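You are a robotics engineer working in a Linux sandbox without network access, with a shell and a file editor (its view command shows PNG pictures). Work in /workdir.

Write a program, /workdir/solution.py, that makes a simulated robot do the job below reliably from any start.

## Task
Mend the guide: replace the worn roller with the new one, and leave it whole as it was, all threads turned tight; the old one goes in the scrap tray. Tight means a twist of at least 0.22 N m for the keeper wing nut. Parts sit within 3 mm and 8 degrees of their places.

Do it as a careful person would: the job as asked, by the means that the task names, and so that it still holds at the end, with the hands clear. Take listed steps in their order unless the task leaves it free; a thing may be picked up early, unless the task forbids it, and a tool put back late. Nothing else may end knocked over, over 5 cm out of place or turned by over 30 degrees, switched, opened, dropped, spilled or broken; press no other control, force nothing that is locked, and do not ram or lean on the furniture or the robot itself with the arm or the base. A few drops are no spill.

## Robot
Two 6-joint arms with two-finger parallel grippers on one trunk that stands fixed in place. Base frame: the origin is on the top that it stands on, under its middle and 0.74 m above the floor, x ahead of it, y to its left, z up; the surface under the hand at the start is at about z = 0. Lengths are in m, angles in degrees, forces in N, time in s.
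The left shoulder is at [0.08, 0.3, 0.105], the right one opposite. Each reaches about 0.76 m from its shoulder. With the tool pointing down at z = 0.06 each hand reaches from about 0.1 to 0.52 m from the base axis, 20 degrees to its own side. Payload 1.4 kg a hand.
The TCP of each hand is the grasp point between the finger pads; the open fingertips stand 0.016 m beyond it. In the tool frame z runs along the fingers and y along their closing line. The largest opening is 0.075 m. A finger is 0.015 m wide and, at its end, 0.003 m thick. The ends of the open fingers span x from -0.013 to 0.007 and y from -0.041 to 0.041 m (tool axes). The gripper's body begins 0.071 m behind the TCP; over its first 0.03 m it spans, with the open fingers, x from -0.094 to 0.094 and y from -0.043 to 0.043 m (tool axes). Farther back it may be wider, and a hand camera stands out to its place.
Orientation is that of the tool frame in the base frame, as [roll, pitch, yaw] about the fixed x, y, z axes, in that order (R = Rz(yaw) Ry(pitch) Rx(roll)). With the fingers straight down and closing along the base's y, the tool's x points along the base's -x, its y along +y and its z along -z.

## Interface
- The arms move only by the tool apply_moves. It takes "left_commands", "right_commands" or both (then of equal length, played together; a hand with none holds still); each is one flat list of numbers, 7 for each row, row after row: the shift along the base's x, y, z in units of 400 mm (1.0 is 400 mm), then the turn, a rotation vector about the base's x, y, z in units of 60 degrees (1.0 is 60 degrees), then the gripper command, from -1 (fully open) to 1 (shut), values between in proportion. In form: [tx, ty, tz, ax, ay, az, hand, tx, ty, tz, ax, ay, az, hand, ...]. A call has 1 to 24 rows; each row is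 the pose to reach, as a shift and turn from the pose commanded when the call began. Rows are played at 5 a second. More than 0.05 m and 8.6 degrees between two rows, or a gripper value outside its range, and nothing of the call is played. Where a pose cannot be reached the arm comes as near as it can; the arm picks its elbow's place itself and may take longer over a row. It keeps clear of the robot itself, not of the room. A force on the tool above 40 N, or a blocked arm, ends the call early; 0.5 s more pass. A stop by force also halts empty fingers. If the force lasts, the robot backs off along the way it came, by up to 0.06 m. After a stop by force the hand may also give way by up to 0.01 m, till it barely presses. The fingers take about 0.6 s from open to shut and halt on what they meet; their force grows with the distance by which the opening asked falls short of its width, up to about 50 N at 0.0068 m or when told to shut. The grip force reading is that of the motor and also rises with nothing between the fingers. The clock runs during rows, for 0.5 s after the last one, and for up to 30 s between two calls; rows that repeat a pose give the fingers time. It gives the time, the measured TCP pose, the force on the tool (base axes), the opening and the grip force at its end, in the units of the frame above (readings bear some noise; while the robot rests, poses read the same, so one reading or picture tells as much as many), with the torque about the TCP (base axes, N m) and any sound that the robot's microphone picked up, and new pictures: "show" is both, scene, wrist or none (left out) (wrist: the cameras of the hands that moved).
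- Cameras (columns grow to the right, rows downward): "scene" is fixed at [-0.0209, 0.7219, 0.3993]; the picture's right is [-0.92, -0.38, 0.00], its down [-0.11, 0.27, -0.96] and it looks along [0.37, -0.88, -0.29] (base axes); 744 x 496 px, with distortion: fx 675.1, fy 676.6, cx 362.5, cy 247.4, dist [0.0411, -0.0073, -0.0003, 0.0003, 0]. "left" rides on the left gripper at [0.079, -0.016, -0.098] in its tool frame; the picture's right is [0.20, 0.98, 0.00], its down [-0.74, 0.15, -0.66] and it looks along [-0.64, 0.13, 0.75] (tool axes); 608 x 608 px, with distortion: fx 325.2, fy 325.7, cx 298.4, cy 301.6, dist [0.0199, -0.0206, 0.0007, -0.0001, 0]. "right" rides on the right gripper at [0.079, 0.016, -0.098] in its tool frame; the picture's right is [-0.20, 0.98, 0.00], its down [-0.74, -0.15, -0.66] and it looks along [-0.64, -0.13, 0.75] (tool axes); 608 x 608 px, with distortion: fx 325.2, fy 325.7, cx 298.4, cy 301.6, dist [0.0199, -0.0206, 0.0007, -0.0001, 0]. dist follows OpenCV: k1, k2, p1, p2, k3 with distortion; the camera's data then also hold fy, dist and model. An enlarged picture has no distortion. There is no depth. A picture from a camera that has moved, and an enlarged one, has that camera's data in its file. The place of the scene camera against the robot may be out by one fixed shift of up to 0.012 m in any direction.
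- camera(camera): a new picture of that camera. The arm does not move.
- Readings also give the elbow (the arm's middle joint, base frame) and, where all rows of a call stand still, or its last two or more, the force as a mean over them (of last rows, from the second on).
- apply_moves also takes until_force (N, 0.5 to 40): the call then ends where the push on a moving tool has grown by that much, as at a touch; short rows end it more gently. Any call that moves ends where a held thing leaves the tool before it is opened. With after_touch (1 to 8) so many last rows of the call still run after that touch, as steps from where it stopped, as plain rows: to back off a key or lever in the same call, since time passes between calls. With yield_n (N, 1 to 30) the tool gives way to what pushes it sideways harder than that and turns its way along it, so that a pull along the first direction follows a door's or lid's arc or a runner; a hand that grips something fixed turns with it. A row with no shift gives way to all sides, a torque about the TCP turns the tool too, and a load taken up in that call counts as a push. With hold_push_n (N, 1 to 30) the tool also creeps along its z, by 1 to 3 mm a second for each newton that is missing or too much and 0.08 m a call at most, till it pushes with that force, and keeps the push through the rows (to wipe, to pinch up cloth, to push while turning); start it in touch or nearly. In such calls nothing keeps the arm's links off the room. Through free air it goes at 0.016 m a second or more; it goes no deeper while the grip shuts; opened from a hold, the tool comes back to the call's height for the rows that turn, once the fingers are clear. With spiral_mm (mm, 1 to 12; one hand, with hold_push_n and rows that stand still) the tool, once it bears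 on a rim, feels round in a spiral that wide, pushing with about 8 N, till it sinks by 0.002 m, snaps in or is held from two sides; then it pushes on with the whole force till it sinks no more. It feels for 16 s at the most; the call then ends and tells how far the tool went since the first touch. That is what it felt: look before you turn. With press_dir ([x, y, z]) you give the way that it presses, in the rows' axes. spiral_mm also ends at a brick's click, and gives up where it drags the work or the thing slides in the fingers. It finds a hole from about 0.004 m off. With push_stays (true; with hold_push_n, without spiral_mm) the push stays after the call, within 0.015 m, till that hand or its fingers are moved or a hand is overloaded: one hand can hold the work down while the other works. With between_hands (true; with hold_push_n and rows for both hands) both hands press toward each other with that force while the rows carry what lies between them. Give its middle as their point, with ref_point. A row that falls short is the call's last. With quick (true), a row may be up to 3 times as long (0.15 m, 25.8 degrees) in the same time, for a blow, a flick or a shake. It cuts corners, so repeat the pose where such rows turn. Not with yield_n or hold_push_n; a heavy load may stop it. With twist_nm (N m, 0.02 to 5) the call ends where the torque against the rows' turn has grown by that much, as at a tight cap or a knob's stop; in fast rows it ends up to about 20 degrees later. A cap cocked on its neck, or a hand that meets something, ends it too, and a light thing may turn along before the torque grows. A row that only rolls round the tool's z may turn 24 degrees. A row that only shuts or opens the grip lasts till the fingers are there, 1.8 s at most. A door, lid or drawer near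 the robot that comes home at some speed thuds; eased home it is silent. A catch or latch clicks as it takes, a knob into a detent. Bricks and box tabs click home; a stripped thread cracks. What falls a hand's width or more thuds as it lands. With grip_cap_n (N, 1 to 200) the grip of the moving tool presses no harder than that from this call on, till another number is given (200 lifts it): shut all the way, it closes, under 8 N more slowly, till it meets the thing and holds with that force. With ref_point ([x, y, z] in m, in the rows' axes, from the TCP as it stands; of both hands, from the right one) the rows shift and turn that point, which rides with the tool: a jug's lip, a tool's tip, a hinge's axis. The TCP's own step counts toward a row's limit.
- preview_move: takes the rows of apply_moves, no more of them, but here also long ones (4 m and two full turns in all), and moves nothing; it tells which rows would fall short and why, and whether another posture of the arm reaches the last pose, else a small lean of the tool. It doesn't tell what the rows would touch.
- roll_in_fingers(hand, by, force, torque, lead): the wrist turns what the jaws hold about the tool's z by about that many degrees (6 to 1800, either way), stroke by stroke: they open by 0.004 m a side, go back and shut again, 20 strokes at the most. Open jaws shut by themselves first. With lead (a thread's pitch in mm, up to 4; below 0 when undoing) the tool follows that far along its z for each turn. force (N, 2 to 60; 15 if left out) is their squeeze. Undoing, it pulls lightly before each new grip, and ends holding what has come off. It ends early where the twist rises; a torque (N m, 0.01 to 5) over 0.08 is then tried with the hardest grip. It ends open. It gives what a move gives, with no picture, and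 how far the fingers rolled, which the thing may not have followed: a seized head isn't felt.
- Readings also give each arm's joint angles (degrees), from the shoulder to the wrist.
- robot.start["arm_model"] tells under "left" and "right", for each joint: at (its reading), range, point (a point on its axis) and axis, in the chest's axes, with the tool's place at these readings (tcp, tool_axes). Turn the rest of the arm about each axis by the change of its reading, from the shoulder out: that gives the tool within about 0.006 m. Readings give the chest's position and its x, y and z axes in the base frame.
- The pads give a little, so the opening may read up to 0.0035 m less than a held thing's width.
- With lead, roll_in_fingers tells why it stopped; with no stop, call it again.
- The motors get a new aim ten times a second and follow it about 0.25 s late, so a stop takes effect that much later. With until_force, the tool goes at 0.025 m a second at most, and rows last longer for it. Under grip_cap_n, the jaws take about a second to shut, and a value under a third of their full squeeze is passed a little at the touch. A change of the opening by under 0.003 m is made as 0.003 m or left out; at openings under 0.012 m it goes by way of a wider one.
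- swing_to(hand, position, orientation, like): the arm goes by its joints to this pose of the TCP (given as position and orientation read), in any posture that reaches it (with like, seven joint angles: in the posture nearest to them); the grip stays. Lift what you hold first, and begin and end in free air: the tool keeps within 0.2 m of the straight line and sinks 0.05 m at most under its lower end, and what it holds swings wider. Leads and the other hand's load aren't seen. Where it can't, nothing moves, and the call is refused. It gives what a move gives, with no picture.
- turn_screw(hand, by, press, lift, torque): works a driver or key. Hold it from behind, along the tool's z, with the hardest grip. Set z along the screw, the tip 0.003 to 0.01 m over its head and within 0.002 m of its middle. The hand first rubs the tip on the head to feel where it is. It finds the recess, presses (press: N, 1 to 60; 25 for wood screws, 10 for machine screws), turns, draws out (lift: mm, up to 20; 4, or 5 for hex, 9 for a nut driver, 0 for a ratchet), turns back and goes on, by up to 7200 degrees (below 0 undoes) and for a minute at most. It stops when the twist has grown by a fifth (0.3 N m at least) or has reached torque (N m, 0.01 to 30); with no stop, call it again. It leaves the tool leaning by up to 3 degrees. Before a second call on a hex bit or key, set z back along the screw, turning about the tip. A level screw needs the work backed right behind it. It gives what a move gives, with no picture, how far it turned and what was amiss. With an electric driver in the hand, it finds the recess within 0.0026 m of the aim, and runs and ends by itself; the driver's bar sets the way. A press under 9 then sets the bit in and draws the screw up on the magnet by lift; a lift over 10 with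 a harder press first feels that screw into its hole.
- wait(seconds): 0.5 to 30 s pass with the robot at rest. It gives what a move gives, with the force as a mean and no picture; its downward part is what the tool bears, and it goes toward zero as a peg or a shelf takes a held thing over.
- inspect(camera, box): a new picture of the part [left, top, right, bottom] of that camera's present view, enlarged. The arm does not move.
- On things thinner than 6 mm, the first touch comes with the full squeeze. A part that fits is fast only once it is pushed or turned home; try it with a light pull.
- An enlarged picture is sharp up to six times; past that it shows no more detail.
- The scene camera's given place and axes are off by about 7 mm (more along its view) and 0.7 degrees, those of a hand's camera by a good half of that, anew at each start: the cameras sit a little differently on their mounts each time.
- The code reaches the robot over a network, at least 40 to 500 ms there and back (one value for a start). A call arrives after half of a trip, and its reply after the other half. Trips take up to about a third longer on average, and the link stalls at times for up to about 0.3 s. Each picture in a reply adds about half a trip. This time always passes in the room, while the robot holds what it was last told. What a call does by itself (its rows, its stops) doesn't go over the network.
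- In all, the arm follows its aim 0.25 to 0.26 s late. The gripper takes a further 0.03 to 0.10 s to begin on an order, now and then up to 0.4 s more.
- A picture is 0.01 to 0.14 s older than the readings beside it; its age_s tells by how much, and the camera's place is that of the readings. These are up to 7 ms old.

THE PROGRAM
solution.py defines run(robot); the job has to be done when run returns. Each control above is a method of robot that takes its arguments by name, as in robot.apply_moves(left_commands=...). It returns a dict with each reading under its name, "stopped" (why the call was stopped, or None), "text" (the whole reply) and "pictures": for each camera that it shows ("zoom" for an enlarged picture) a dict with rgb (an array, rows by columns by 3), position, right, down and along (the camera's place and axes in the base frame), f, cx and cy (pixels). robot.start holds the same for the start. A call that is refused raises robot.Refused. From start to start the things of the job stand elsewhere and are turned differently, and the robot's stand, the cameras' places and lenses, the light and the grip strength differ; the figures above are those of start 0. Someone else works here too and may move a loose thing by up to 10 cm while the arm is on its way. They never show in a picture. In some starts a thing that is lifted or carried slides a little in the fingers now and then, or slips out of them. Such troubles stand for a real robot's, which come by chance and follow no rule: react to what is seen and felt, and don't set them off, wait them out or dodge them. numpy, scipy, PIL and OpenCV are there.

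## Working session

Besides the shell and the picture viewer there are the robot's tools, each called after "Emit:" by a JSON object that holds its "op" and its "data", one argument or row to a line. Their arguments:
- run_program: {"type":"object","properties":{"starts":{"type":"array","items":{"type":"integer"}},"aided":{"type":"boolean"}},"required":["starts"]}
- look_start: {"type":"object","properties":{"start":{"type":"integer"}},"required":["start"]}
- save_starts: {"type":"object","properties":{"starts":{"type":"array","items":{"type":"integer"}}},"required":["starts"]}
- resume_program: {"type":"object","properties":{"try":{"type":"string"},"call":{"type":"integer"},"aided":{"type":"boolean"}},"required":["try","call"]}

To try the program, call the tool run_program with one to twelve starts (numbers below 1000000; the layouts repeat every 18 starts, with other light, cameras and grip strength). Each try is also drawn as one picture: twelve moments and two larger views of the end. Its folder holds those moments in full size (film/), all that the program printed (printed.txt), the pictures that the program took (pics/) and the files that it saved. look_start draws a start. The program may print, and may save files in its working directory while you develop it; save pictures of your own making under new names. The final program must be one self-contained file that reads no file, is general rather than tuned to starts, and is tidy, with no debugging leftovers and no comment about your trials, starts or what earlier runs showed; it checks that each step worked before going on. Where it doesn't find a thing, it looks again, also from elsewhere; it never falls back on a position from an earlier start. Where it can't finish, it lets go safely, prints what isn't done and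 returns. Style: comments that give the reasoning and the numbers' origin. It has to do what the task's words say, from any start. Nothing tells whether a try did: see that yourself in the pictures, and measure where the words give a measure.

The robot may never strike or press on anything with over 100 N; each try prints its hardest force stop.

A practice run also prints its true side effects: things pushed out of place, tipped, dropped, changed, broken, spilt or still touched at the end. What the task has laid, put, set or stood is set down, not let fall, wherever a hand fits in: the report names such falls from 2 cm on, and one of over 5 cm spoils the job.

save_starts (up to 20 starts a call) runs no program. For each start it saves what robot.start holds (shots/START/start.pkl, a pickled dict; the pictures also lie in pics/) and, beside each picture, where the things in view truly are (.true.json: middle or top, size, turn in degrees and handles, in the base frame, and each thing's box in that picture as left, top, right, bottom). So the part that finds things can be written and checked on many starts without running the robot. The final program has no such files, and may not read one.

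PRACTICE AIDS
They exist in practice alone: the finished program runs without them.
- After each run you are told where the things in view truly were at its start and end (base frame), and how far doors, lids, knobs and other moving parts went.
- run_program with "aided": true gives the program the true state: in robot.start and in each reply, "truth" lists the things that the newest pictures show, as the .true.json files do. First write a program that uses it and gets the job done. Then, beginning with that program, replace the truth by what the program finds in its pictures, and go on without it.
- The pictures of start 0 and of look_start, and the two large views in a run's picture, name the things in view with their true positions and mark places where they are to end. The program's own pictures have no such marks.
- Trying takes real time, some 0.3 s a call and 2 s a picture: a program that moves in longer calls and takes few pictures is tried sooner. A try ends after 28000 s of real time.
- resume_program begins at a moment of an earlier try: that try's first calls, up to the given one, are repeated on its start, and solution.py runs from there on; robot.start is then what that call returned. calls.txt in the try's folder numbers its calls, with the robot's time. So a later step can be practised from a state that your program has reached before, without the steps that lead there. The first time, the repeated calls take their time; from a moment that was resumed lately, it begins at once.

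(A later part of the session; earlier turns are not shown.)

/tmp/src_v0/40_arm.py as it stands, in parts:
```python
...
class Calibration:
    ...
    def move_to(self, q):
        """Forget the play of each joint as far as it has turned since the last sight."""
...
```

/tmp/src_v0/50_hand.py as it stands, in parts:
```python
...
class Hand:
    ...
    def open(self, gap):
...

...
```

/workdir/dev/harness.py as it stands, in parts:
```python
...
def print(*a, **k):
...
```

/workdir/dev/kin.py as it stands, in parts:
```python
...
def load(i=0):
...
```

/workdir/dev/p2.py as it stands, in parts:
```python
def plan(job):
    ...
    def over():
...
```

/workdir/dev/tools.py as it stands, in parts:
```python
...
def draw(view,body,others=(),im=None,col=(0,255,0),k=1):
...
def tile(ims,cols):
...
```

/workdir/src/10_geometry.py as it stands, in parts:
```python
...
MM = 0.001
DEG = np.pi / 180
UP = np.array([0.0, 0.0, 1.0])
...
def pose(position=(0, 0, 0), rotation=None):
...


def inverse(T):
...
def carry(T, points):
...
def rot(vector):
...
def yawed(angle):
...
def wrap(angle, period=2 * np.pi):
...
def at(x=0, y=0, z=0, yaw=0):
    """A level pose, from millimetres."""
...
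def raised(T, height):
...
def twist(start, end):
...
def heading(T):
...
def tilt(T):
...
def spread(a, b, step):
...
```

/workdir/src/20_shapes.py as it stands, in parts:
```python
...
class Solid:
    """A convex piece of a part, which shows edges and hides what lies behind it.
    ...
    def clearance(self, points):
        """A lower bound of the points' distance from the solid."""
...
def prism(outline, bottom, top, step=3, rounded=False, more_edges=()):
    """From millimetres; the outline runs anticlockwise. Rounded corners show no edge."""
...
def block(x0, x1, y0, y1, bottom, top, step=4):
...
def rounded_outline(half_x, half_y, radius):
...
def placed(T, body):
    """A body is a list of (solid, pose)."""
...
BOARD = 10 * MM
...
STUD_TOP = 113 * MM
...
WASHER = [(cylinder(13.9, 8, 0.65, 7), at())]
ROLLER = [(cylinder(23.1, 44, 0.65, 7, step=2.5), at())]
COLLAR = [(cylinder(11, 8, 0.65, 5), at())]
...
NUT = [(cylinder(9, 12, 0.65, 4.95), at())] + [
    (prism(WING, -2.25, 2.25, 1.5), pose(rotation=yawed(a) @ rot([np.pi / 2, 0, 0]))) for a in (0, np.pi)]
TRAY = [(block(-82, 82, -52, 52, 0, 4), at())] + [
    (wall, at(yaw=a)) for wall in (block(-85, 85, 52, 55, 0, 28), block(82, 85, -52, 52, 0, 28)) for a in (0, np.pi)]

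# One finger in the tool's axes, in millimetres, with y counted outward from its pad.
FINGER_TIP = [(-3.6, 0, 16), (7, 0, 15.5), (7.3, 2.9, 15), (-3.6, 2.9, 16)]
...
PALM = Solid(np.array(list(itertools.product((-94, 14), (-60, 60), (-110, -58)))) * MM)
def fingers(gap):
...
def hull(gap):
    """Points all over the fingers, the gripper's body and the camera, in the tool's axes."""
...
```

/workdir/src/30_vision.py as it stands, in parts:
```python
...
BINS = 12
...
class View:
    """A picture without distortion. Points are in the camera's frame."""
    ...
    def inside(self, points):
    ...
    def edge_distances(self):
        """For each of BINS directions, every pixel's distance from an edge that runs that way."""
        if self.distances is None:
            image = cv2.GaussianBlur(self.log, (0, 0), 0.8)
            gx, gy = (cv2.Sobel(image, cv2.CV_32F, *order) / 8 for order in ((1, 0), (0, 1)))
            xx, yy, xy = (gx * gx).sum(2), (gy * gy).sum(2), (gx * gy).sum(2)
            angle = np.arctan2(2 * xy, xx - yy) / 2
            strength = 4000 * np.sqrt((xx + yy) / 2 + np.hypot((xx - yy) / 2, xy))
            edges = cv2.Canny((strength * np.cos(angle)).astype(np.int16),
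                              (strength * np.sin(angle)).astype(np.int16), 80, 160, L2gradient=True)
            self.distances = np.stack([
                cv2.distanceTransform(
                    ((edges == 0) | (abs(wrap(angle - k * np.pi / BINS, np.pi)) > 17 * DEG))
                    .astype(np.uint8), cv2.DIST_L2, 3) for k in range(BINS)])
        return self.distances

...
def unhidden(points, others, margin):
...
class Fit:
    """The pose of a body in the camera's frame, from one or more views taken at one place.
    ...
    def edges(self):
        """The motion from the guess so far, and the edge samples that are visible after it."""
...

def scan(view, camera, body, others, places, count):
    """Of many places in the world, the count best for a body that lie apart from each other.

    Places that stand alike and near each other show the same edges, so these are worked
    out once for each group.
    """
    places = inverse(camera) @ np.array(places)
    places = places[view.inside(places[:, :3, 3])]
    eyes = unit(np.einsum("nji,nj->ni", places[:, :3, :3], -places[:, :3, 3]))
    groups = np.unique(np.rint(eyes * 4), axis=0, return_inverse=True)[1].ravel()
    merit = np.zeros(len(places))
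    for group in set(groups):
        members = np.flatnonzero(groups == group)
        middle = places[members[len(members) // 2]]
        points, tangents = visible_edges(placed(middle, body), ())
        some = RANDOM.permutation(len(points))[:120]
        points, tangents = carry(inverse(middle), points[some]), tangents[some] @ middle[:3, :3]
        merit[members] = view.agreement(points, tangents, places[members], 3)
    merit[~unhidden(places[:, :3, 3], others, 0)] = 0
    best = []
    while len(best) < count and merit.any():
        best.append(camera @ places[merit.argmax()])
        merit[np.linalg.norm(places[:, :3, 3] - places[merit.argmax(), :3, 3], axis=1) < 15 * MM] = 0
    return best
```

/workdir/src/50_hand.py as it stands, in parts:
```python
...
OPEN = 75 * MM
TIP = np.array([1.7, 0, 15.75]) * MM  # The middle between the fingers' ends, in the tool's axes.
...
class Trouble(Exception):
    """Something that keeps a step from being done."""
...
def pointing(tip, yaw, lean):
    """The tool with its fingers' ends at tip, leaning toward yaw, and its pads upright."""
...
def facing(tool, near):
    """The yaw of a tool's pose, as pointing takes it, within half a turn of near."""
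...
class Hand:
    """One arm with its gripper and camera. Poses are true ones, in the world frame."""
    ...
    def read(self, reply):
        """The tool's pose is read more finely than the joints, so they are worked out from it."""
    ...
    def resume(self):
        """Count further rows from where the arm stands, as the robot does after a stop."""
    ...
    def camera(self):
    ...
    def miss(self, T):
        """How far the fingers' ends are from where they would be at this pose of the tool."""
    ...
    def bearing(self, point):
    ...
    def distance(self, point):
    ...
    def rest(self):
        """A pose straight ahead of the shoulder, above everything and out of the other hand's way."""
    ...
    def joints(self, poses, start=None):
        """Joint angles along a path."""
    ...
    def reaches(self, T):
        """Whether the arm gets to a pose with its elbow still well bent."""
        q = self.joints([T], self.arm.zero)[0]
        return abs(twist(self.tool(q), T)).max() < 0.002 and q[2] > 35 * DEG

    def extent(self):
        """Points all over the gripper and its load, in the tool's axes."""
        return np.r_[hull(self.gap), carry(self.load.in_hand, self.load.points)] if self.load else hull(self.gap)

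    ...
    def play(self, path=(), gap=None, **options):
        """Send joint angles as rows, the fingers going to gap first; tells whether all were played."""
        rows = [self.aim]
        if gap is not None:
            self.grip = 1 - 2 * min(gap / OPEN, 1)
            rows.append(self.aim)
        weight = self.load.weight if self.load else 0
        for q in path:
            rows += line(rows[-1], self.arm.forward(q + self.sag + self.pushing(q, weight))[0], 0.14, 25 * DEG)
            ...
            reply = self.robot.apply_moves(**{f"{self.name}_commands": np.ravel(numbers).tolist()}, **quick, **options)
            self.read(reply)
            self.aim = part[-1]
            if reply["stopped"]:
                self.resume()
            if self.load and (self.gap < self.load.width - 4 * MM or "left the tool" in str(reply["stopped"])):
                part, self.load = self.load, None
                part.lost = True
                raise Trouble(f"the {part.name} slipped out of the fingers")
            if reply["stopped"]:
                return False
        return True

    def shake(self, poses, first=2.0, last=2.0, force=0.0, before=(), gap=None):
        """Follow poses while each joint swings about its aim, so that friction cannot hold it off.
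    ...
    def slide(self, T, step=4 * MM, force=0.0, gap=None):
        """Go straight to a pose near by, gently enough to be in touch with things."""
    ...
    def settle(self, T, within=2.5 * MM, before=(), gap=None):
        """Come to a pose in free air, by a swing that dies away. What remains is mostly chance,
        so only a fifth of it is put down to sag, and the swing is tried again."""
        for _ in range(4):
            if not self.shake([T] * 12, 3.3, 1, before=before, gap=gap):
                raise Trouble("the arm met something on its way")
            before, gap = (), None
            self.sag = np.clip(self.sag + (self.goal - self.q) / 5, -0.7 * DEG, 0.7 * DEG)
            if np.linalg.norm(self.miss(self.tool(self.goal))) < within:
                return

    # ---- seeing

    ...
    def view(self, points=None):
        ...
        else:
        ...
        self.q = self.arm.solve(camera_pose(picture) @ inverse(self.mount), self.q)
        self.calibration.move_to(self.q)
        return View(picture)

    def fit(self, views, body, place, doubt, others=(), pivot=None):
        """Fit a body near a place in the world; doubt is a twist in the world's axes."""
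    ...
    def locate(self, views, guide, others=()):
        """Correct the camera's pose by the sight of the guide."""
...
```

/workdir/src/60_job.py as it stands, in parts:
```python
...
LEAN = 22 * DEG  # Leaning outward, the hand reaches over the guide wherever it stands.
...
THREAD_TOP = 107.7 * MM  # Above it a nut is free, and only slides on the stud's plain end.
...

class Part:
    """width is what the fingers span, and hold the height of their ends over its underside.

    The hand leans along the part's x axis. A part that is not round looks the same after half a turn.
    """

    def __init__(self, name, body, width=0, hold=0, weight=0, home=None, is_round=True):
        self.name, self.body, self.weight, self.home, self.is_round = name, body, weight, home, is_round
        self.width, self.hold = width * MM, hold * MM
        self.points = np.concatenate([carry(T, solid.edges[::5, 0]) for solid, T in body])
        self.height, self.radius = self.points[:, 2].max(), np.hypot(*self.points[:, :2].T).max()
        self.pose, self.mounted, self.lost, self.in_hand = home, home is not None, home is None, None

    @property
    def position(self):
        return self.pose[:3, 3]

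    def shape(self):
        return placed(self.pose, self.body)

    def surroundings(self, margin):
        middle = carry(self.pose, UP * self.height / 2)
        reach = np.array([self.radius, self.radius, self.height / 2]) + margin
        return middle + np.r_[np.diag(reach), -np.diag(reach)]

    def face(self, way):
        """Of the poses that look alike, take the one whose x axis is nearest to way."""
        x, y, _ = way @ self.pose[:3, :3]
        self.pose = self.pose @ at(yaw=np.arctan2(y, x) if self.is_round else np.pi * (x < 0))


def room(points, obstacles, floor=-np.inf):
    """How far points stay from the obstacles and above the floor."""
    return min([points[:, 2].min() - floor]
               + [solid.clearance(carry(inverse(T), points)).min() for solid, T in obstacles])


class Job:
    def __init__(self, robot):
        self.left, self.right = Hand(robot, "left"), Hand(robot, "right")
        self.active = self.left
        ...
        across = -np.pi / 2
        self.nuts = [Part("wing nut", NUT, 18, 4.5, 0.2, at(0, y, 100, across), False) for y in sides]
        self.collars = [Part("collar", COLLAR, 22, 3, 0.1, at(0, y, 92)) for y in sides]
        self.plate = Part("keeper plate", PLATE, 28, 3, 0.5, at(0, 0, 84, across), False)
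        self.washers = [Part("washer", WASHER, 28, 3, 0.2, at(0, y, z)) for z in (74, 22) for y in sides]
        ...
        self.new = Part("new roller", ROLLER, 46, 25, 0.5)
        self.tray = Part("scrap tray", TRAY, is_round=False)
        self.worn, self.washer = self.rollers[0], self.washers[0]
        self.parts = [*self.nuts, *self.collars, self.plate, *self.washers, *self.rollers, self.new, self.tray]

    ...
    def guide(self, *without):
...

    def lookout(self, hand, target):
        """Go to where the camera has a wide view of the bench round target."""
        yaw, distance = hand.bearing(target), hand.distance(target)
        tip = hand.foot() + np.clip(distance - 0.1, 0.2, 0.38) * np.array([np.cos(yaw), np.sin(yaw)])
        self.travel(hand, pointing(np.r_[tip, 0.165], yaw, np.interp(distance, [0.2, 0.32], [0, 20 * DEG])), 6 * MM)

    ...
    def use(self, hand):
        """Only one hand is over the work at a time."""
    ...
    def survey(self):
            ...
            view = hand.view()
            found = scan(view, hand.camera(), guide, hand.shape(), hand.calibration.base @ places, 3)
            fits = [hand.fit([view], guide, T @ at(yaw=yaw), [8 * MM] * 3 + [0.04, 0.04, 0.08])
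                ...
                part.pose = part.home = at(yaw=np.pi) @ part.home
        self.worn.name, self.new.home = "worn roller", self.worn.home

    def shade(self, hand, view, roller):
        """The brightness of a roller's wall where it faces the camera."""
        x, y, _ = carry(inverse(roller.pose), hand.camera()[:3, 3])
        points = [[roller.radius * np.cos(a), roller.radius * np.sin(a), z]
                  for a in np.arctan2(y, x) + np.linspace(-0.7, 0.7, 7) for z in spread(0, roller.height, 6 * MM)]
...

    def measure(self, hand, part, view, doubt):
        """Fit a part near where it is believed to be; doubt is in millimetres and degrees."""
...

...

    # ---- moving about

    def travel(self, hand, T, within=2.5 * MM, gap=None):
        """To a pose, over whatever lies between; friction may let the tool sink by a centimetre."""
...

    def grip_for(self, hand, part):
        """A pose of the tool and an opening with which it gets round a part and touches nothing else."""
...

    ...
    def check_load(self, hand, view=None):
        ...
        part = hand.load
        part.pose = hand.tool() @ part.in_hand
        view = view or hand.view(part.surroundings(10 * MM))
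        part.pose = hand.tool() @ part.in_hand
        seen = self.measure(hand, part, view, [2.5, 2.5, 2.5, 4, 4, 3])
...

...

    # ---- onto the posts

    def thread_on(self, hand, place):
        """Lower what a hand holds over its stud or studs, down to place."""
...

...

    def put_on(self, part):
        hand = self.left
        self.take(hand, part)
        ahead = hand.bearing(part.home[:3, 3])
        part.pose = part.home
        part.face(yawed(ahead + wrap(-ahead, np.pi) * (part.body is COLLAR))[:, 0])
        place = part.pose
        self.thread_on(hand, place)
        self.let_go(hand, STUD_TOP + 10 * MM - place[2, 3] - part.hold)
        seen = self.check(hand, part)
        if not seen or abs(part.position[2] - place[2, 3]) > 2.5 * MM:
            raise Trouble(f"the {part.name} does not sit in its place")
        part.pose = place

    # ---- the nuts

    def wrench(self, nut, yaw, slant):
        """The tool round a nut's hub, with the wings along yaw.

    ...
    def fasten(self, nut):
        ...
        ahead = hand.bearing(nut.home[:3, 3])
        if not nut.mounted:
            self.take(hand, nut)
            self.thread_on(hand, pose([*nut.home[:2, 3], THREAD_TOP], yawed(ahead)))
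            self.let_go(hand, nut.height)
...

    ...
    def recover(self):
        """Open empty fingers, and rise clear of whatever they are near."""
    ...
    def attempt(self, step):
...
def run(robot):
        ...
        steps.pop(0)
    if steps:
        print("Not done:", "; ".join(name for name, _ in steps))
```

```bash
cd /workdir
cd runs/014_start0; head -30 calls.txt | cut -c1-160; ls pics/*.png | sed -n 4,20p; python3 -c "
import json;print(json.load(open('pics/022_right.json')))"; python3 - <<'E'
import json,glob
for f in glob.glob('/workdir/shots/0/pics/*scene*.true.json'):
    for t in json.load(open(f))['things']:
        if 'tray' in t['name'] or 'scrap' in t['name'] or 'board' in t['name']: print(t)
E
```

```text
1 4.9 s apply_moves
2 5.0 s camera
3 10.2 s apply_moves
4 10.2 s camera
5 19.1 s apply_moves
6 19.2 s camera
7 25.0 s apply_moves
8 25.1 s camera
9 29.9 s apply_moves
10 30.0 s camera
11 31.4 s apply_moves
12 36.2 s apply_moves
13 41.0 s apply_moves
14 41.1 s camera
15 46.9 s apply_moves
16 47.0 s camera
17 51.4 s apply_moves
18 51.5 s camera
19 53.0 s apply_moves
20 58.0 s apply_moves
21 58.1 s camera
22 59.8 s inspect
23 61.0 s apply_moves
24 64.4 s apply_moves
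25 64.5 s camera
26 66.7 s inspect
27 68.0 s apply_moves
28 72.6 s apply_moves
29 72.7 s inspect
30 76.0 s apply_moves
pics/002_left.png
pics/005_left.png
pics/008_left.png
pics/011_left.png
pics/013_left.png
pics/019_right.png
pics/022_right.png
pics/024_right.png
pics/029_right.png
pics/030_zoom.png
pics/034_right.png
pics/035_zoom.png
pics/039_zoom.png
pics/046_zoom.png
pics/051_zoom.png
pics/059_zoom.png
pics/067_zoom.png
{'position': [0.1608, -0.1307, 0.2462], 'right': [-0.6821, 0.7279, 0.0701], 'down': [0.3996, 0.2906, 0.8693], 'along': [0.6125, 0.621, -0.4892], 'f': 325.2, 'cx': 298.4, 'cy': 301.6, 'fy': 325.7, 'dist': [0.0199, -0.0206, 0.0007, -0.0001, 0], 'model': 'radial', 'age_s': 0.044}
{'name': 'guide scrap', 'top': [0.4, -0.16, 0.014], 'size': [0.164, 0.104], 'yaw': -90.0}
{'name': 'scrap tray', 'centre': [0.4, -0.16, 0.024], 'size': [0.17, 0.11, 0.028], 'yaw': -90.0, 'tilt': 0, 'foot_top_z': [0.01, 0.038], 'box': [279, 263, 354, 323]}
{'name': 'gate guide kitting board', 'centre': [0.325, 0.075, 0.008], 'size': [0.86, 0.32, 0.016], 'yaw': -90.0, 'tilt': 0, 'foot_top_z': [0.0, 0.016], 'box': [-19, 262, 508, 508]}
```

```bash
cd /workdir; cat > dev/replay.py <<'E'
exec(open('/workdir/dev/tools.py').read())
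import json, os
from PIL import Image
class Run:
    def __init__(s, name):
        s.dir = '/workdir/runs/' + name
        calls = [l.split() for l in open(s.dir + '/calls.txt')]
        ns = [int(c[0]) for c in calls if c[-1] in ('camera', 'inspect')]
        files = [f for f in sorted(glob.glob(s.dir + '/pics/*.png'), key=lambda f: int(os.path.basename(f).split('_')[0])) if not os.path.basename(f).startswith('000')]
        s.files = dict(zip(ns, files)); s.rec = pickle.load(open(s.dir + '/record.pkl', 'rb'))
    def view(s, n):
        f = s.files[n]; d = json.load(open(f[:-3] + 'json')); d['rgb'] = np.array(Image.open(f).convert('RGB')); return View(d)
def handshape(r): return placed(r['in_camera'], fingers(r['gap']) + [(PALM, np.eye(4))])
def true_things(r):
    t = r['truth']['things'] if isinstance(r['truth'], dict) else r['truth']
    return [x for x in t if 'centre' in x]
E
cat > /tmp/t1.py <<'E'
exec(open('/workdir/dev/replay.py').read())
cases=[]
for s in (0,1,3,6,8,9,12,17):
    R=Run('014_start%d'%s); seen=set()
    for r in sorted([r for r in R.rec if r['name']=='tray' and np.linalg.norm(r['place'][:2,3]-([-.017,-.226] if s==1 else [.06,-.235]))<.02 and r['n']<60], key=lambda r:-r['score']):
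        if r['n'] not in seen and len(seen)<2: seen.add(r['n']); cases.append((s,R.view(r['n']),r))
print(len(cases))
def test(body):
    out=[]
    for s,v,r in cases:
        back=inverse(r['camera']); T=pose([*r['place'][:2,3],0.008],yawed(heading(r['place'])))
        f=Fit([v],body,back@T,back@pose(T[:3,3]),[4*MM]*3+[.03]*3,handshape(r),seek=300)
        P=r['camera']@f.pose; out.append((f.score,P[2,3]/MM))
    return np.array(out),f,v
for hx,hy,rad,h in [(85,55,8,28),(84,54,8,28),(85,55,5,28),(85,55,8,26),(83,53,8,26)]:
    o,f,v=test([(prism(rounded_outline(hx,hy,rad),0,h,4,True),at())]); print(hx,hy,rad,h,o.mean(0),o[:,0],o[:,1].round(0))
body=[(prism(rounded_outline(85,55,8),0,28,4,True),at())]
ims=[]
for s,v,r in cases[:12]:
    if 'zoom' in Run('014_start%d'%s).files[r['n']]:
        back=inverse(r['camera']); T=pose([*r['place'][:2,3],0.008],yawed(heading(r['place'])))
        f=Fit([v],body,back@T,back@pose(T[:3,3]),[4*MM]*3+[.03]*3,handshape(r),seek=300); ims.append(draw(v,placed(f.pose,body),handshape(r)))
cv2.imwrite('/tmp/m.png',tile(ims[:4],2))
E
python3 /tmp/t1.py
```

```text
16
85 55 8 28 [0.86 4.41] [0.88 0.87 0.89 0.89 0.87 0.85 0.87 0.86 0.87 0.83 0.74 0.82 0.87 0.85 0.88 0.86] [3. 5. 4. 5. 2. 5. 2. 1. 6. 5. 5. 3. 5. 7. 6. 9.]
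84 54 8 28 [0.85 6.73] [0.87 0.86 0.91 0.88 0.86 0.86 0.86 0.85 0.91 0.81 0.8  0.81 0.86 0.78 0.87 0.85] [ 5.  7.  8.  8.  5.  8.  4.  7.  5. 11.  4.  5.  7.  5.  8. 11.]
85 55 5 28 [0.83 3.55] [0.86 0.83 0.85 0.87 0.84 0.81 0.84 0.81 0.91 0.78 0.75 0.79 0.87 0.83 0.87 0.79] [2. 1. 4. 5. 2. 5. 1. 0. 3. 5. 5. 2. 4. 7. 6. 4.]
85 55 8 26 [0.86 6.61] [0.92 0.87 0.89 0.84 0.89 0.82 0.91 0.82 0.9  0.81 0.79 0.79 0.91 0.84 0.91 0.86] [ 5.  7.  6.  7.  5.  7.  5.  3.  8. 10.  7.  5.  7.  4.  9. 10.]
83 53 8 26 [ 0.85 10.52] [0.93 0.82 0.9  0.87 0.9  0.79 0.91 0.81 0.9  0.83 0.69 0.78 0.91 0.81 0.91 0.81] [10.  9. 14. 14. 10. 12.  9.  7. 13. 11.  7.  9. 12.  8. 13. 12.]
```

View /tmp/m.png

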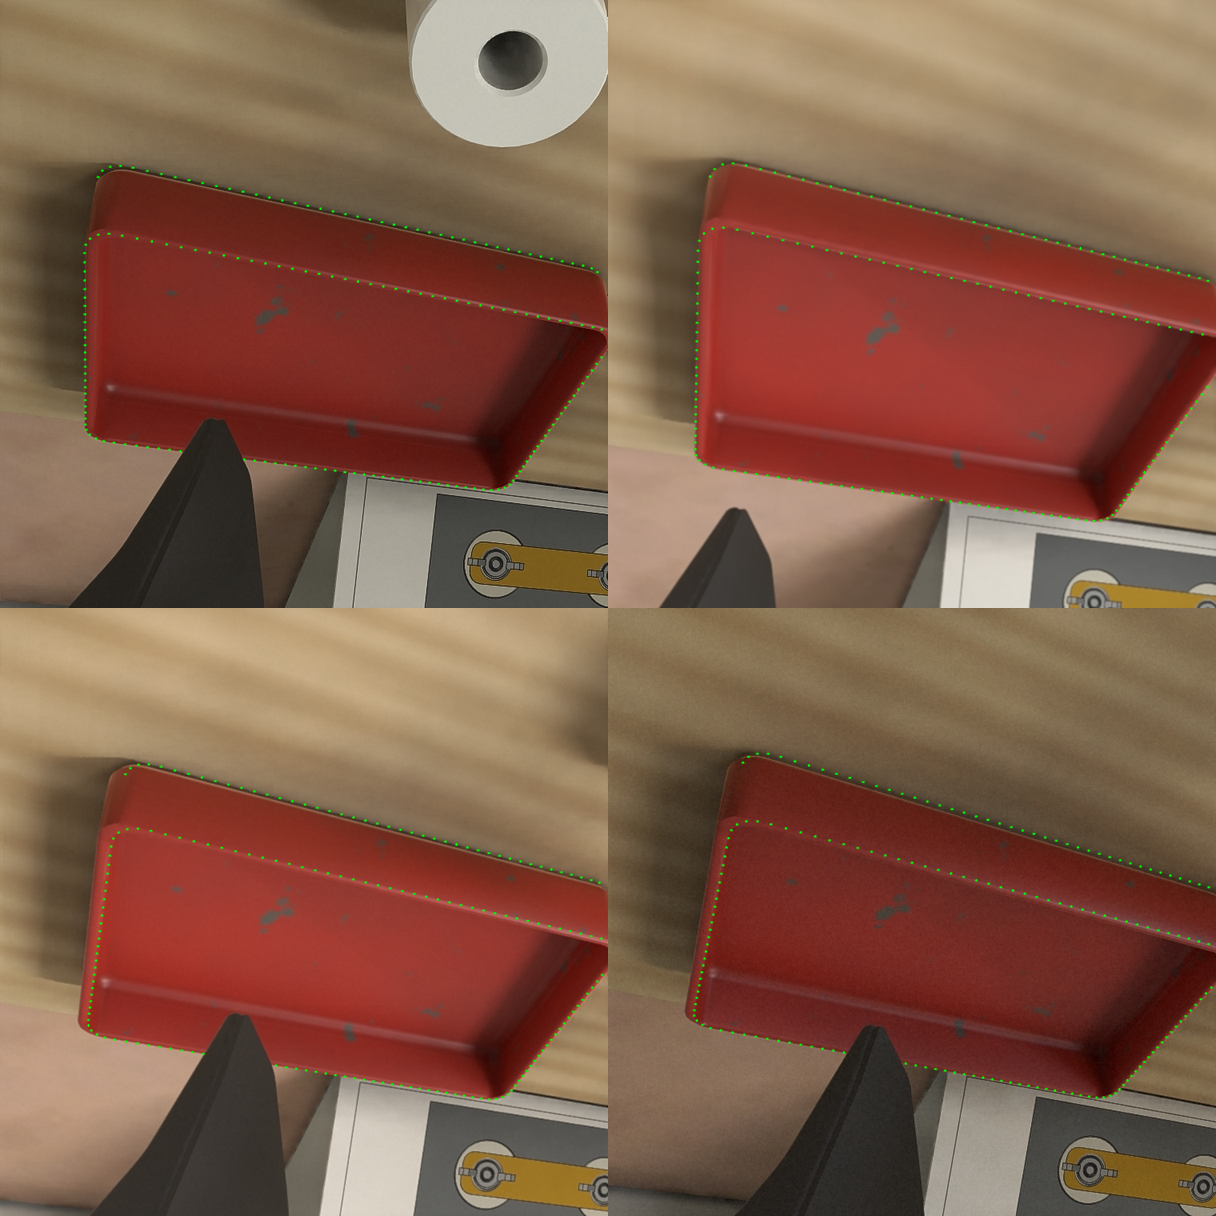

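```bash
cd /workdir; python3 - <<'E'
def sub(s, a, b):
    assert s.count(a) == 1, (s.count(a), a)
    return s.replace(a, b)
p='/workdir/src/20_shapes.py'; s=open(p).read()
a=s.index("TRAY = ["); b=s.index("# One finger in the tool's axes")
s=s[:a]+'''# The tray is of one colour, so only its outer edges show; its floor and walls are bare solids.
TRAY = [(Solid(block(-80, 80, -50, 50, 0, 4).corners, [prism(rounded_outline(84, 54, 8), 0, 27, 4, True).edges]), at())]
TRAY += [(Solid(wall.corners), at(yaw=a))
         for wall in (block(-80, 80, 51, 54, 0, 27), block(81, 84, -50, 50, 0, 27)) for a in (0, np.pi)]
# The guide stands in corner blocks on a board, and that on the bench.
GROUND = [(block(-175, 145, -430, 430, 0, 10, 100), at()), (block(-330, 145, -600, 600, -10, 0, 100), at())]

'''+s[b:]
open(p,'w').write(s)

p='/workdir/src/30_vision.py'; s=open(p).read()
s=sub(s,".astype(np.uint8), cv2.DIST_L2, 3) for k in range(BINS)])",".astype(np.uint8), cv2.DIST_L2, 3) for k in range(BINS)]).clip(0, 1000)")
s=sub(s,'''    places = inverse(camera) @ np.array(places)
    places = places[view.inside(places[:, :3, 3])]
''','''    places = inverse(camera) @ np.array(places)
    places = places[view.inside(places[:, :3, 3])]
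''')
s=sub(s,"def scan(view, camera, body, others, places, count):","def scan(view, camera, body, places, count):")
s=sub(s,"    merit[~unhidden(places[:, :3, 3], others, 0)] = 0\n","")
open(p,'w').write(s)

p='/workdir/src/50_hand.py'; s=open(p).read()
s=sub(s,'''        """Whether the arm gets to a pose with its elbow still well bent."""
        q = self.joints([T], self.arm.zero)[0]
        return abs(twist(self.tool(q), T)).max() < 0.002 and q[2] > 35 * DEG
''','''        """Whether the arm gets to a pose with its elbow still well bent, and with the gripper
        8 cm from the axes of its own foot and of the trunk, and 9 cm from the other arm at rest."""
        points, foot = carry(inverse(self.calibration.base) @ T, hull(OPEN))[:, :2], self.arm.points[0][:2]
        if min(np.hypot(*points.T).min(), np.hypot(*(points - foot).T).min()) < 0.08 \\
                or ((points[:, 1] + foot[1]) * np.sign(foot[1])).min() < 0.09:
            return False
        q = self.joints([T], self.arm.zero)[0]
        return abs(twist(self.tool(q), T)).max() < 0.002 and q[2] > 35 * DEG
''')
s=sub(s,'''            if reply["stopped"]:
                self.resume()
            if self.load and (self.gap < self.load.width - 4 * MM or "left the tool" in str(reply["stopped"])):
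                part, self.load = self.load, None
                part.lost = True
                raise Trouble(f"the {part.name} slipped out of the fingers")
            if reply["stopped"]:
                return False
''','''            stopped = reply["stopped"] or "out of reach" in reply["text"]
            if stopped:
                self.resume()
            if self.load and (self.gap < self.load.spanned - 5 * MM or "left the tool" in str(stopped)):
                part, self.load = self.load, None
                part.lost = True
                raise Trouble(f"the {part.name} slipped out of the fingers")
            if stopped:
                return False
''')
s=sub(s,'''        """Come to a pose in free air, by a swing that dies away. What remains is mostly chance,
        so only a fifth of it is put down to sag, and the swing is tried again."""''','''        """Come to a pose in free air, by a swing that dies away. A small miss is mostly chance,
        so only a fifth of it is put down to sag; of a large one, most is."""''')
s=sub(s,'''            self.sag = np.clip(self.sag + (self.goal - self.q) / 5, -0.7 * DEG, 0.7 * DEG)
            if np.linalg.norm(self.miss(self.tool(self.goal))) < within:
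''','''            miss = np.linalg.norm(self.miss(self.tool(self.goal)))
            self.sag = np.clip(self.sag + (self.goal - self.q) * (0.2 if miss < 6 * MM else 0.6), -2 * DEG, 2 * DEG)
            if miss < within:
''')
s=sub(s,'''        self.calibration.move_to(self.q)
        return View(picture)
''','''        self.calibration.move_to(self.q)
        self.follow()
        return View(picture)
''')
s=sub(s,'''    def extent(self):''','''    def follow(self):
        """The load goes where the tool goes."""
        if self.load:
            self.load.pose = self.tool() @ self.load.in_hand

    def extent(self):''')
s=sub(s,'''            self.read(reply)
            self.aim = part[-1]
''','''            self.read(reply)
            self.aim = part[-1]
''')
open(p,'w').write(s)

p='/workdir/src/60_job.py'; s=open(p).read()
a=s.index("class Part:"); b=s.index("class Job:")
s=s[:a]+'''class Part:
    """width is what the fingers span, and hold the height of their ends over its underside.

    The hand leans along the part's x axis. A part that is not round looks the same after half
    a turn, and all but the nuts are the same upside down.
    """

    def __init__(self, name, body, width=0, hold=0, weight=0, home=None):
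        self.name, self.body, self.weight, self.home = name, body, weight, home
        self.width, self.hold = width * MM, hold * MM
        self.points = np.concatenate([carry(T, solid.edges[::5, 0]) for solid, T in body])
        self.height, self.radius = self.points[:, 2].max(), np.hypot(*self.points[:, :2].T).max()
        self.is_round = any(body is other for other in (ROLLER, WASHER, COLLAR))
        self.pose, self.mounted, self.lost = home, home is not None, home is None
        self.in_hand, self.spanned = None, 0

    @property
    def position(self):
        return self.pose[:3, 3]

    def middle(self):
        return carry(self.pose, UP * self.height / 2)

    def heights(self, place=None):
        return carry(self.pose if place is None else place, self.points)[:, 2]

    def shape(self):
        return placed(self.pose, self.body)

    def surroundings(self, margin):
        points = carry(self.pose, self.points)
        return np.concatenate([points + way * margin for way in np.r_[np.eye(3), -np.eye(3)]])

    def face(self, way):
        """Of the poses that look alike, take the one whose x axis is nearest to way."""
        x, y, _ = way @ self.pose[:3, :3]
        self.pose = self.pose @ at(yaw=np.arctan2(y, x) if self.is_round else np.pi * (x < 0))

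    def flip(self, way):
        """Of the poses that look alike, take one whose z axis is nearest to way."""
        if self.body is not NUT and way @ self.pose[:3, 2] < 0:
            self.pose = self.pose @ pose(UP * self.height, rot([np.pi, 0, 0]))

    def rests(self, step):
        """The ways in which it may stand or lie on a point, with its rim step apart between them."""
        turns = [at(yaw=yaw) for yaw in spread(0, np.pi, 2 * step / self.radius)]
        on_side = pose([-self.height / 2, 0, self.width / 2], rot([0, np.pi / 2, 0]) @ yawed(np.pi / 2))
        if self.is_round:
            return [at()] + [T @ on_side for T in turns]
        return turns + [T @ at(yaw=yaw) @ on_side for T in turns for yaw in (0, np.pi) if self.body is NUT]


def clearances(points, obstacles):
    return np.min([solid.clearance(carry(inverse(T), points)) for solid, T in obstacles], 0)


def room(points, obstacles, floor=-np.inf):
    """How far points stay from the obstacles and above the floor."""
    return min(points[:, 2].min() - floor, clearances(points, obstacles).min())


def surfaces(plan, solids):
    """The points on the solids' free tops that lie over points of the plan."""
    found = []
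    for solid, T in solids:
        points = np.c_[plan, np.full(len(plan), carry(T, solid.corners)[:, 2].max())]
        found.append(points[clearances(points - MM * UP, [(solid, T)]) < 0])
    found = np.concatenate(found)
    return found[clearances(found + 3 * MM * UP, solids) > 0]


'''+s[b:]
s=sub(s,'at(0, y, 100, across), False)','at(0, y, 100, across))')
s=sub(s,'at(0, 0, 84, across), False)','at(0, 0, 84, across))')
s=sub(s,'Part("scrap tray", TRAY, is_round=False)','Part("scrap tray", TRAY)')
s=sub(s,"        self.worn, self.washer = self.rollers[0], self.washers[0]\n","        self.worn, self.washer, self.grey = self.rollers[0], self.washers[0], None\n")
s=sub(s,"found = scan(view, hand.camera(), guide, hand.shape(), hand.calibration.base @ places, 3)","found = scan(view, hand.camera(), guide, hand.calibration.base @ places, 3)")
s=sub(s,'''        self.worn.name, self.new.home = "worn roller", self.worn.home
''','''        self.worn.name, self.new.home = "worn roller", self.worn.home
        self.grey = np.sqrt(np.mean(shades, 0).prod())  # Between the two.
''')
s=sub(s,"points = [[roller.radius * np.cos(a), roller.radius * np.sin(a), z]","points = [[0.9 * roller.radius * np.cos(a), 0.9 * roller.radius * np.sin(a), z]")
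a=s.index("    def measure("); b=s.index("    # ---- moving about")
s=s[:a]+'''    def measure(self, hand, part, view, doubt, least=0.5):
        """Fit a part near where it is believed to be; doubt is in millimetres and degrees."""
        fit = hand.fit([view], part.body, part.pose, np.array(doubt) * np.repeat([MM, DEG], 3), self.obstacles(part))
        if fit.score > least:
            part.pose = fit.place
        return fit.score > least

    def check(self, hand, part, least=0.5):
        """Look closely at a part, and at the guide too when the part is on it."""
        view = hand.view(part.surroundings(12 * MM))
        if part.mounted:
            hand.locate([hand.view(), view], self.guide(part), part.shape())
            return self.measure(hand, part, view, [1.5, 1.5, 2, 2, 2, 3], least)
        slope = 3 if tilt(part.pose) < 5 * DEG else 10
        return self.measure(hand, part, view, [4, 4, 3, slope, slope, 8], least)

    def over_post(self, part):
        return part.home is not None and np.linalg.norm(part.position[:2] - part.home[:2, 3]) < 8 * MM

    def sits(self, part):
        """Whether a part is in its place, to within what the camera can tell."""
        top = THREAD_TOP if part.body is NUT else part.home[2, 3]
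        return self.over_post(part) and part.position[2] < top + 2 * MM and tilt(part.pose) < 5 * DEG

    def search(self, part):
        """Look over the bench for a part, from near where it last was outward."""
        self.empty_hand()
        part.lost, part.mounted = True, False
        last = np.array([-0.03, -0.2]) if part.pose is None else part.position[:2]
        targets = sorted((np.array([x, y]) for x in (-0.2, 0.03) for y in np.arange(-0.45, 0.46, 0.18)),
                         key=lambda target: np.linalg.norm(target - last))
        for target in [last, *targets]:
            hand = self.use(min((self.left, self.right), key=lambda hand: hand.distance(target)
                                - 0.1 * (hand is self.active)))
            self.lookout(hand, target, OPEN)
            if self.spot(hand, part, target):
                part.lost, part.mounted = False, part is not self.tray and self.sits(part)
                return
        part.pose = pose([*last, BOARD])
        raise Trouble(f"the {part.name} is nowhere to be seen")

    def spot(self, hand, part, target):
        """Look for a part in the whole picture, then closely at the likeliest places."""
        view, obstacles = hand.view(), self.obstacles(part)
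        hand.locate([view], self.guide())
        step = max(part.radius / 5, 4 * MM)
        steps = np.arange(-0.24, 0.24, step)
        points = surfaces(target + list(itertools.product(steps, steps)), GROUND + obstacles)
        back = inverse(hand.camera())
        points = points[unhidden(carry(back, points + UP * part.height / 2), hand.shape() + placed(back, obstacles), 0)]
        places = np.array([pose(point) for point in points]).reshape(-1, 1, 4, 4) @ np.array(part.rests(step))
        found = scan(view, hand.camera(), part.body, places.reshape(-1, 4, 4), 8)
        if part.home is not None:
            on_post = [raised(part.home, z - part.home[2, 3]) @ T for T in part.rests(step) if tilt(T) < DEG
                       for z in np.arange(part.home[2, 3], STUD_TOP + MM, 2 * MM)]
            found += scan(view, hand.camera(), part.body, on_post, 1)
        doubt = [1.5 * step, 1.5 * step, 4 * MM] + [(2 if part is self.tray else 12) * DEG] * 2 + [12 * DEG]
        fits = [hand.fit([view], part.body, T, doubt, obstacles) for T in found]
        for fit in sorted(fits, key=lambda fit: -fit.score)[:4]:
            part.pose = fit.place
            part.flip(UP)
            if fit.score > 0.55 and room(carry(part.pose, part.points), obstacles) > -4 * MM \\
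                    and (part.body is not ROLLER or (self.shade(hand, view, part) < self.grey) == (part is self.worn)) \\
                    and self.check(hand, part, 0.58):
                return True
        return False

'''+s[b:]
s=sub(s,'''    def lookout(self, hand, target):''','''    def lookout(self, hand, target, gap=None):''')
s=sub(s,"np.interp(distance, [0.2, 0.32], [0, 20 * DEG])), 6 * MM)","np.interp(distance, [0.2, 0.36], [0, 20 * DEG])), 6 * MM, gap)")
s=sub(s,"np.clip(distance - 0.1, 0.2, 0.38)","np.clip(distance - 0.1, 0.22, 0.38)")
a=s.index("    def grip_for("); b=s.index("    # ---- onto the posts")
s=s[:a]+'''    def grips(self, hand, part):
        """Poses of the tool round a part with the width they span, the best first."""
        ahead = hand.bearing(part.position)
        if tilt(part.pose) < 40 * DEG:
            if part.mounted and part.body is COLLAR:
                ahead += wrap(-ahead, np.pi)  # Closing along the plate, the fingers cannot sink beside it.
            part.face(yawed(ahead)[:, 0])
            turns = [0, 15, -15, 30, -30, 50, -50, 70, -70, 90, -90] if part.is_round else [0, 180]
            for lean, turn in itertools.product((LEAN, 12 * DEG, 30 * DEG, 0, -12 * DEG), turns):
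                yield part.pose @ pointing(UP * part.hold, turn * DEG, lean), part.width
        elif part is not self.plate:
            # What lies on its side is taken leaning as far as may be from its top toward its foot.
            foot = np.arctan2(-part.pose[1, 2], -part.pose[0, 2])
            for lean, way, end in itertools.product(np.arange(42, 5, -6) * DEG, (1, -1), (0, np.pi)):
                yaw = foot + end + np.pi * (way < 0)
                if abs(wrap(yaw - ahead)) < 100 * DEG and not (end and part.body is NUT):
                    yield pointing(part.middle() - 5 * MM * UP, yaw, way * lean), 2 * part.radius

    def grip_for(self, hand, part):
        """The first grip in reach with which the gripper touches nothing else, and its opening."""
        obstacles, floor = self.obstacles(part), part.heights().min() - 2 * MM
        for spare in (22 * MM, 10 * MM) if part.body is ROLLER else (14 * MM, 8 * MM):
            for T, width in self.grips(hand, part):
                if room(carry(raised(T, 2.5 * MM), hull(width + spare)), obstacles, floor) > 2 * MM \\
                        and hand.reaches(T) and hand.reaches(raised(T, part.height + 10 * MM)):
                    return T, width, width + spare
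        return None

    def take(self, hand, part):
        """Get a part into a hand, upright, wherever it is and however it lies."""
        other = self.left if hand is self.right else self.right
        for _ in range(10):
            holder = self.active
            if holder.load is not part:
                self.empty_hand()
                if part.lost:
                    self.search(part)
                self.pick(hand if part.mounted or self.grip_for(hand, part) else other, part)
            elif part.in_hand[2, 2] > -np.cos(40 * DEG):
                self.turn_up(holder)
            elif holder is not hand:
                self.set_down(holder, self.free_spot(part, [holder, hand], (hand.foot() + other.foot()) / 2 + [0.2, 0]))
            else:
                return
        raise Trouble(f"the {part.name} cannot be got hold of")

    def pick(self, hand, part):
        """Look at a part from just above it, and pick it up if it is still there."""
        grip = self.grip_for(self.use(hand), part)
        if not grip:
            part.lost = True
            raise Trouble(f"there is no way to take hold of the {part.name}")
        top = max(part.heights().max(), STUD_TOP * self.over_post(part))
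        self.travel(hand, raised(grip[0], top + 12 * MM - carry(grip[0], TIP)[2]), gap=grip[2])
        part.lost = not self.check(hand, part)
        again = None if part.lost else self.grip_for(hand, part)
        if not again or abs(twist(grip[0], again[0]) / np.repeat([8 * MM, 20 * DEG], 3)).max() > 1:
            return
        T, width, gap = again
        hand.slide(T, 6 * MM, gap=gap if abs(gap - hand.gap) > 3 * MM else None)
        for _ in range(2):
            if np.linalg.norm(hand.miss(T) * [0.7, 0.7, 1]) > 1.5 * MM:
                hand.shake([T] * 12, 3.3, 1)
        hand.play(gap=0)
        if not width - 4.5 * MM < hand.gap < width + 2.5 * MM:
            raise Trouble(f"the fingers missed the {part.name}")
        self.lift(hand, part)

    def lift(self, hand, part):
        """Take over a part that the fingers have just gripped, and so centred, and draw it off its post."""
        tool = hand.tool()
        part.flip(-tool[:3, 2])
        part.face(-tool[:3, 0])
        part.in_hand, part.spanned = inverse(tool) @ part.pose, hand.gap
        part.in_hand[1, 3] -= carry(part.in_hand, UP * part.hold)[1]
        hand.load, part.mounted = part, False
        if self.over_post(part):
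            T = raised(tool, STUD_TOP + 10 * MM - part.position[2])
            hand.slide(T)
            if hand.miss(T)[2] < -6 * MM:
                hand.shake([T] * 12, 3.5, 2)
            if hand.miss(T)[2] < -6 * MM:
                hand.slide(tool)
                hand.load, part.lost = None, True
                raise Trouble(f"the {part.name} sticks on its post")

    # ---- setting down

    def free_spot(self, part, hands, near, margin=35 * MM):
        """A place on the board, near a point, which these hands reach and where they have room."""
        obstacles = self.obstacles(part)
        spots = [np.array([x, y, BOARD]) for x in np.arange(-0.135, 0.06, 0.015) for y in np.arange(-0.36, 0.37, 0.015)]
        spots = [p for p in spots if all(0.23 < hand.distance(p) < 0.52 for hand in hands)]
        for p in sorted(spots, key=lambda p: np.linalg.norm(p[:2] - near) + 2 * max(
                0, max(hand.distance(p) for hand in hands) - 0.34)):
            place = pose(p, yawed(hands[0].bearing(p)))
            points = carry(place, part.points)
            tools = {hand: pointing(p + UP * part.hold, hand.bearing(p), LEAN) for hand in hands}
            if points[:, 0].min() > -0.165 and room(points, obstacles) > margin and all(
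                    room(carry(T, hull(OPEN)), obstacles) > 15 * MM and hand.reaches(T) for hand, T in tools.items()):
                return place
        raise Trouble(f"there is no free place for the {part.name}")

    def check_load(self, hand, view=None):
        """See how a part sits in the fingers, where it may have slid."""
        part = hand.load
        hand.follow()
        view = view or hand.view(part.surroundings(10 * MM))
        if not self.measure(hand, part, view, [2.5, 2.5, 2.5, 4, 4, 3], 0.55):
            self.measure(hand, part, view, [5, 5, 5, 12, 12, 5])
        part.face(-hand.tool()[:3, 0])
        part.in_hand = inverse(hand.tool()) @ part.pose

    def set_down(self, hand, place):
        """Lower what a hand holds till it rests at a place, let go and rise."""
        part = hand.load
        self.travel(hand, raised(place, 16 * MM) @ inverse(part.in_hand), 4 * MM)
        self.check_load(hand)
        hand.slide(raised(place, -6 * MM) @ inverse(part.in_hand))
        part.pose = pose([*(hand.tool() @ part.in_hand)[:2, 3], place[2, 3]], place[:3, :3])
        if tilt(place) < 40 * DEG:
            part.pose = pose([*part.position[:2], part.heights().min()], yawed(heading(place)))
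        self.let_go(hand, part.heights().max() + 12 * MM - carry(hand.tool(), TIP)[2])
        part.lost = not self.check(hand, part)

    def let_go(self, hand, rise):
        """Ease the push, open the fingers and rise."""
        hand.load = None
        hand.play([hand.q])
        hand.slide(raised(hand.tool(), rise), 7 * MM, gap=hand.gap + 14 * MM)

    def turn_up(self, hand):
        """Stand up a part that was taken on its side, by leaning the hand the other way.

        Within 25 degrees of upright it rights itself. Failing that, it is laid down across
        the arm, where the hand can lean farther when it takes it again.
        """
        part = hand.load
        spot = self.free_spot(part, [hand], hand.tool()[:2, 3], 70 * MM)[:3, 3]
        ahead, obstacles, places = hand.bearing(spot), self.obstacles(part), []
        side = np.copysign(1, facing(hand.tool(), ahead) - ahead)
        for turn, lean in itertools.product((90, 70, 50), range(-44, 45, 4)):
            place = pose(spot, (pointing(spot, ahead + side * turn * DEG, lean * DEG) @ part.in_hand)[:3, :3])
            place = raised(place, BOARD - part.heights(place).min())
            T = place @ inverse(part.in_hand)
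            if room(carry(T, hull(hand.gap + 14 * MM)), obstacles, BOARD - MM) > 0 and hand.reaches(T):
                places.append(place)
        if not places:
            raise Trouble(f"there is no room to stand the {part.name} up")
        self.set_down(hand, min(places, key=lambda place: round(
            tilt(place) if tilt(place) < 25 * DEG else np.pi + abs(tilt(place) - np.pi / 2), 3)))

    def empty_hand(self):
        hand = self.active
        if hand.load and hand.load.in_hand[2, 2] > -np.cos(40 * DEG):
            self.turn_up(hand)
        elif hand.load:
            self.set_down(hand, self.free_spot(hand.load, [hand], hand.tool()[:2, 3]))

    def lay_aside(self, part):
        hand = self.left
        for _ in range(3):
            if part.lost:
                self.search(part)
            # A part that has fallen clear of the guide may lie there till it is needed.
            if hand.load is not part and room(carry(part.pose, part.points), self.guide(part)) > 20 * MM:
                return
            self.take(hand, part)
            self.set_down(hand, self.free_spot(part, [hand], np.array([-0.02, 0.2])))
        raise Trouble(f"the {part.name} does not stay where it is put")

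    def scrap(self):
        """The tray stands on the right arm's side, so the left arm passes the worn roller over."""
        worn, tray, hand = self.worn, self.tray, self.right
        for _ in range(5):
            for part in (self.new, tray, worn):
                if part.lost:
                    self.search(part)
            x, y, z = abs(carry(inverse(tray.pose), worn.middle()))
            if hand.load is None and x < 65 * MM and y < 35 * MM and z < 36 * MM:
                return
            self.take(hand, worn)
            stance = yawed(hand.bearing(tray.position))
            self.travel(hand, raised(pose(tray.position, stance), tray.height + 20 * MM) @ inverse(worn.in_hand), 5 * MM)
            tray.lost = not self.check(hand, tray, 0.6)
            if not tray.lost:
                self.set_down(hand, pose([*tray.position[:2], BOARD + 4 * MM], stance))
                tray.lost = not self.check(hand, tray, 0.6)
        raise Trouble("the worn roller does not stay in the scrap tray")

'''+s[b:]
s=sub(s,'''            part.pose = hand.tool() @ part.in_hand
            near = part.surroundings(5 * MM)
''','''            hand.follow()
            near = part.surroundings(5 * MM)
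''')
a=s.index("    def put_on("); b=s.index("    # ---- the nuts")
s=s[:a]+'''    def put_on(self, part):
        hand = self.left
        if part.lost:
            self.search(part)
        if not part.mounted:
            self.take(hand, part)
            ahead = hand.bearing(part.home[:3, 3])
            part.pose = part.home
            part.face(yawed(ahead + wrap(-ahead, np.pi) * (part.body is COLLAR))[:, 0])
            self.thread_on(hand, part.pose)
            self.let_go(hand, STUD_TOP + 10 * MM - part.home[2, 3] - part.hold)
            if not (self.check(hand, part) and self.sits(part)):
                part.lost, part.mounted = True, False
                raise Trouble(f"the {part.name} does not sit in its place")
        part.pose = part.home

'''+s[b:]
s=sub(s,'''        hand = self.left
        if nut.mounted:
            slant''','''        hand = self.left
        if nut.lost:
            self.search(nut)
        if nut.mounted:
            slant''')
s=sub(s,'''        if not nut.mounted:
            self.take(hand, nut)
''','''        if nut.lost:
            self.search(nut)
        if not nut.mounted:
            self.take(hand, nut)
''')
s=sub(s,'''        for _ in range(4):
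            try:
                step()
                return True
            except Trouble as trouble:
                print(f"Trying again: {trouble}.")
                self.recover()
        return False
''','''        for tries in range(6):
            try:
                if tries:
                    self.recover()
                step()
                return True
            except Trouble as trouble:
                print(f"Noticed that {trouble}.")
        return False

    def give_up(self):
        self.attempt(self.empty_hand)
        self.attempt(self.withdraw)
''')
s=sub(s,'''    if steps:
        print(''','''    if steps:
        job.give_up()
        print(''')
open(p,'w').write(s)
E
cat > /tmp/t2.py <<'E'
exec(open('/workdir/dev/replay.py').read())
import time
start=pickle.load(open('/workdir/shots/1/start.pkl','rb'))
class Rb: pass
rb=Rb(); rb.start=start
ims=[]
for name,idx,kind in (('012_start1',1,'nut'),('012_start11',1,'nut'),('014_start1',11,'roller')):
    R=Run(name); job=Job(rb); job.grey=70; seen=[]
    job.new.home=job.worn.home
    part=job.parts[idx]
    for r in R.rec:
        if r['name']==kind and r['n'] not in seen and r['parts'][idx][2] and 'zoom' not in R.files[r['n']] and r['n']>60 and len(seen)<3:
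            seen.append(r['n']); v=R.view(r['n'])
            for p,(P,m,l) in zip(job.parts,r['parts']): p.pose,p.mounted,p.lost=P,m,l
            h=getattr(job,r['hand']); h.camera=lambda r=r:r['camera']; h.in_camera=r['in_camera']; h.gap=r['gap']; h.view=lambda *a,v=v:v; h.locate=lambda *a:True
            fits=[]; f0=Hand.fit
            def fit(*a,h=h,**k): f=f0(h,*a,**k); fits.append(f); return f
            h.fit=fit; job.check=lambda *a:True
            c=r['camera']; tgt=(c[:3,3]+c[:3,2]*(0.01-c[2,3])/min(c[2,2],-.5))[:2]*.5+c[:2,3]*.5
            t=time.time(); ok=job.spot(h,part,tgt)
            print(name,r['n'],ok,'%.1fs'%(time.time()-t),[('%.2f'%f.score,(carry(f.place,UP*part.height/2)/MM).round().astype(int).tolist(),round(tilt(f.place)/DEG)) for f in sorted(fits,key=lambda f:-f.score)[:4]])
            im=None
            for f,col in zip(sorted(fits,key=lambda f:-f.score)[:3],[(0,255,0),(255,0,255),(0,255,255)]): im=draw(v,placed(f.pose,part.body),f.others,im,col)
            ims.append(im)
cv2.imwrite('/tmp/m.png',cv2.resize(tile(ims,3),None,fx=.8,fy=.8,interpolation=cv2.INTER_AREA))
E
python3 /tmp/t2.py
```

```text
012_start1 151 True 4.0s [('0.61', [-81, -275, 22], 87), ('0.59', [-3, -42, 104], 4), ('0.46', [-91, -223, 22], 85), ('0.45', [-90, -232, 20], 85)]
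012_start1 157 True 3.5s [('0.69', [-16, -139, 18], 52), ('0.66', [-7, -40, 107], 3), ('0.46', [-5, -96, 17], 88), ('0.42', [-13, -85, 31], 93)]
012_start1 163 True 4.8s [('0.71', [-12, -145, 19], 111), ('0.69', [-12, -146, 15], 93), ('0.64', [-13, -145, 20], 78), ('0.63', [-8, -45, 107], 16)]
012_start11 144 True 3.7s [('0.57', [-8, -73, 31], 21), ('0.57', [-4, -40, 106], 21), ('0.47', [109, -163, 20], 90), ('0.47', [139, 30, 19], 89)]
012_start11 150 True 3.5s [('0.68', [-33, -65, 32], 123), ('0.61', [118, -153, 22], 86), ('0.53', [121, 11, 19], 82), ('0.53', [-9, -43, 107], 17)]
012_start11 156 False 4.8s [('0.55', [13, -48, 104], 17), ('0.55', [-34, -64, 29], 93), ('0.54', [1, -42, 108], 11), ('0.52', [20, 11, 30], 95)]
014_start1 165 True 2.4s [('0.83', [20, -145, 37], 71), ('0.79', [-147, -257, 34], 90), ('0.72', [94, -129, 29], 32), ('0.63', [8, -314, 33], 101)]
014_start1 169 True 2.5s [('0.81', [-146, -257, 34], 90), ('0.61', [-145, -257, 31], 98), ('0.58', [-29, -152, 42], 75), ('0.51', [6, -145, 28], 76)]
014_start1 172 True 2.1s [('0.59', [149, -184, 39], 83), ('0.57', [-34, -5, 47], 91), ('0.50', [33, -72, 44], 91), ('0.48', [147, -133, 39], 66)]
```

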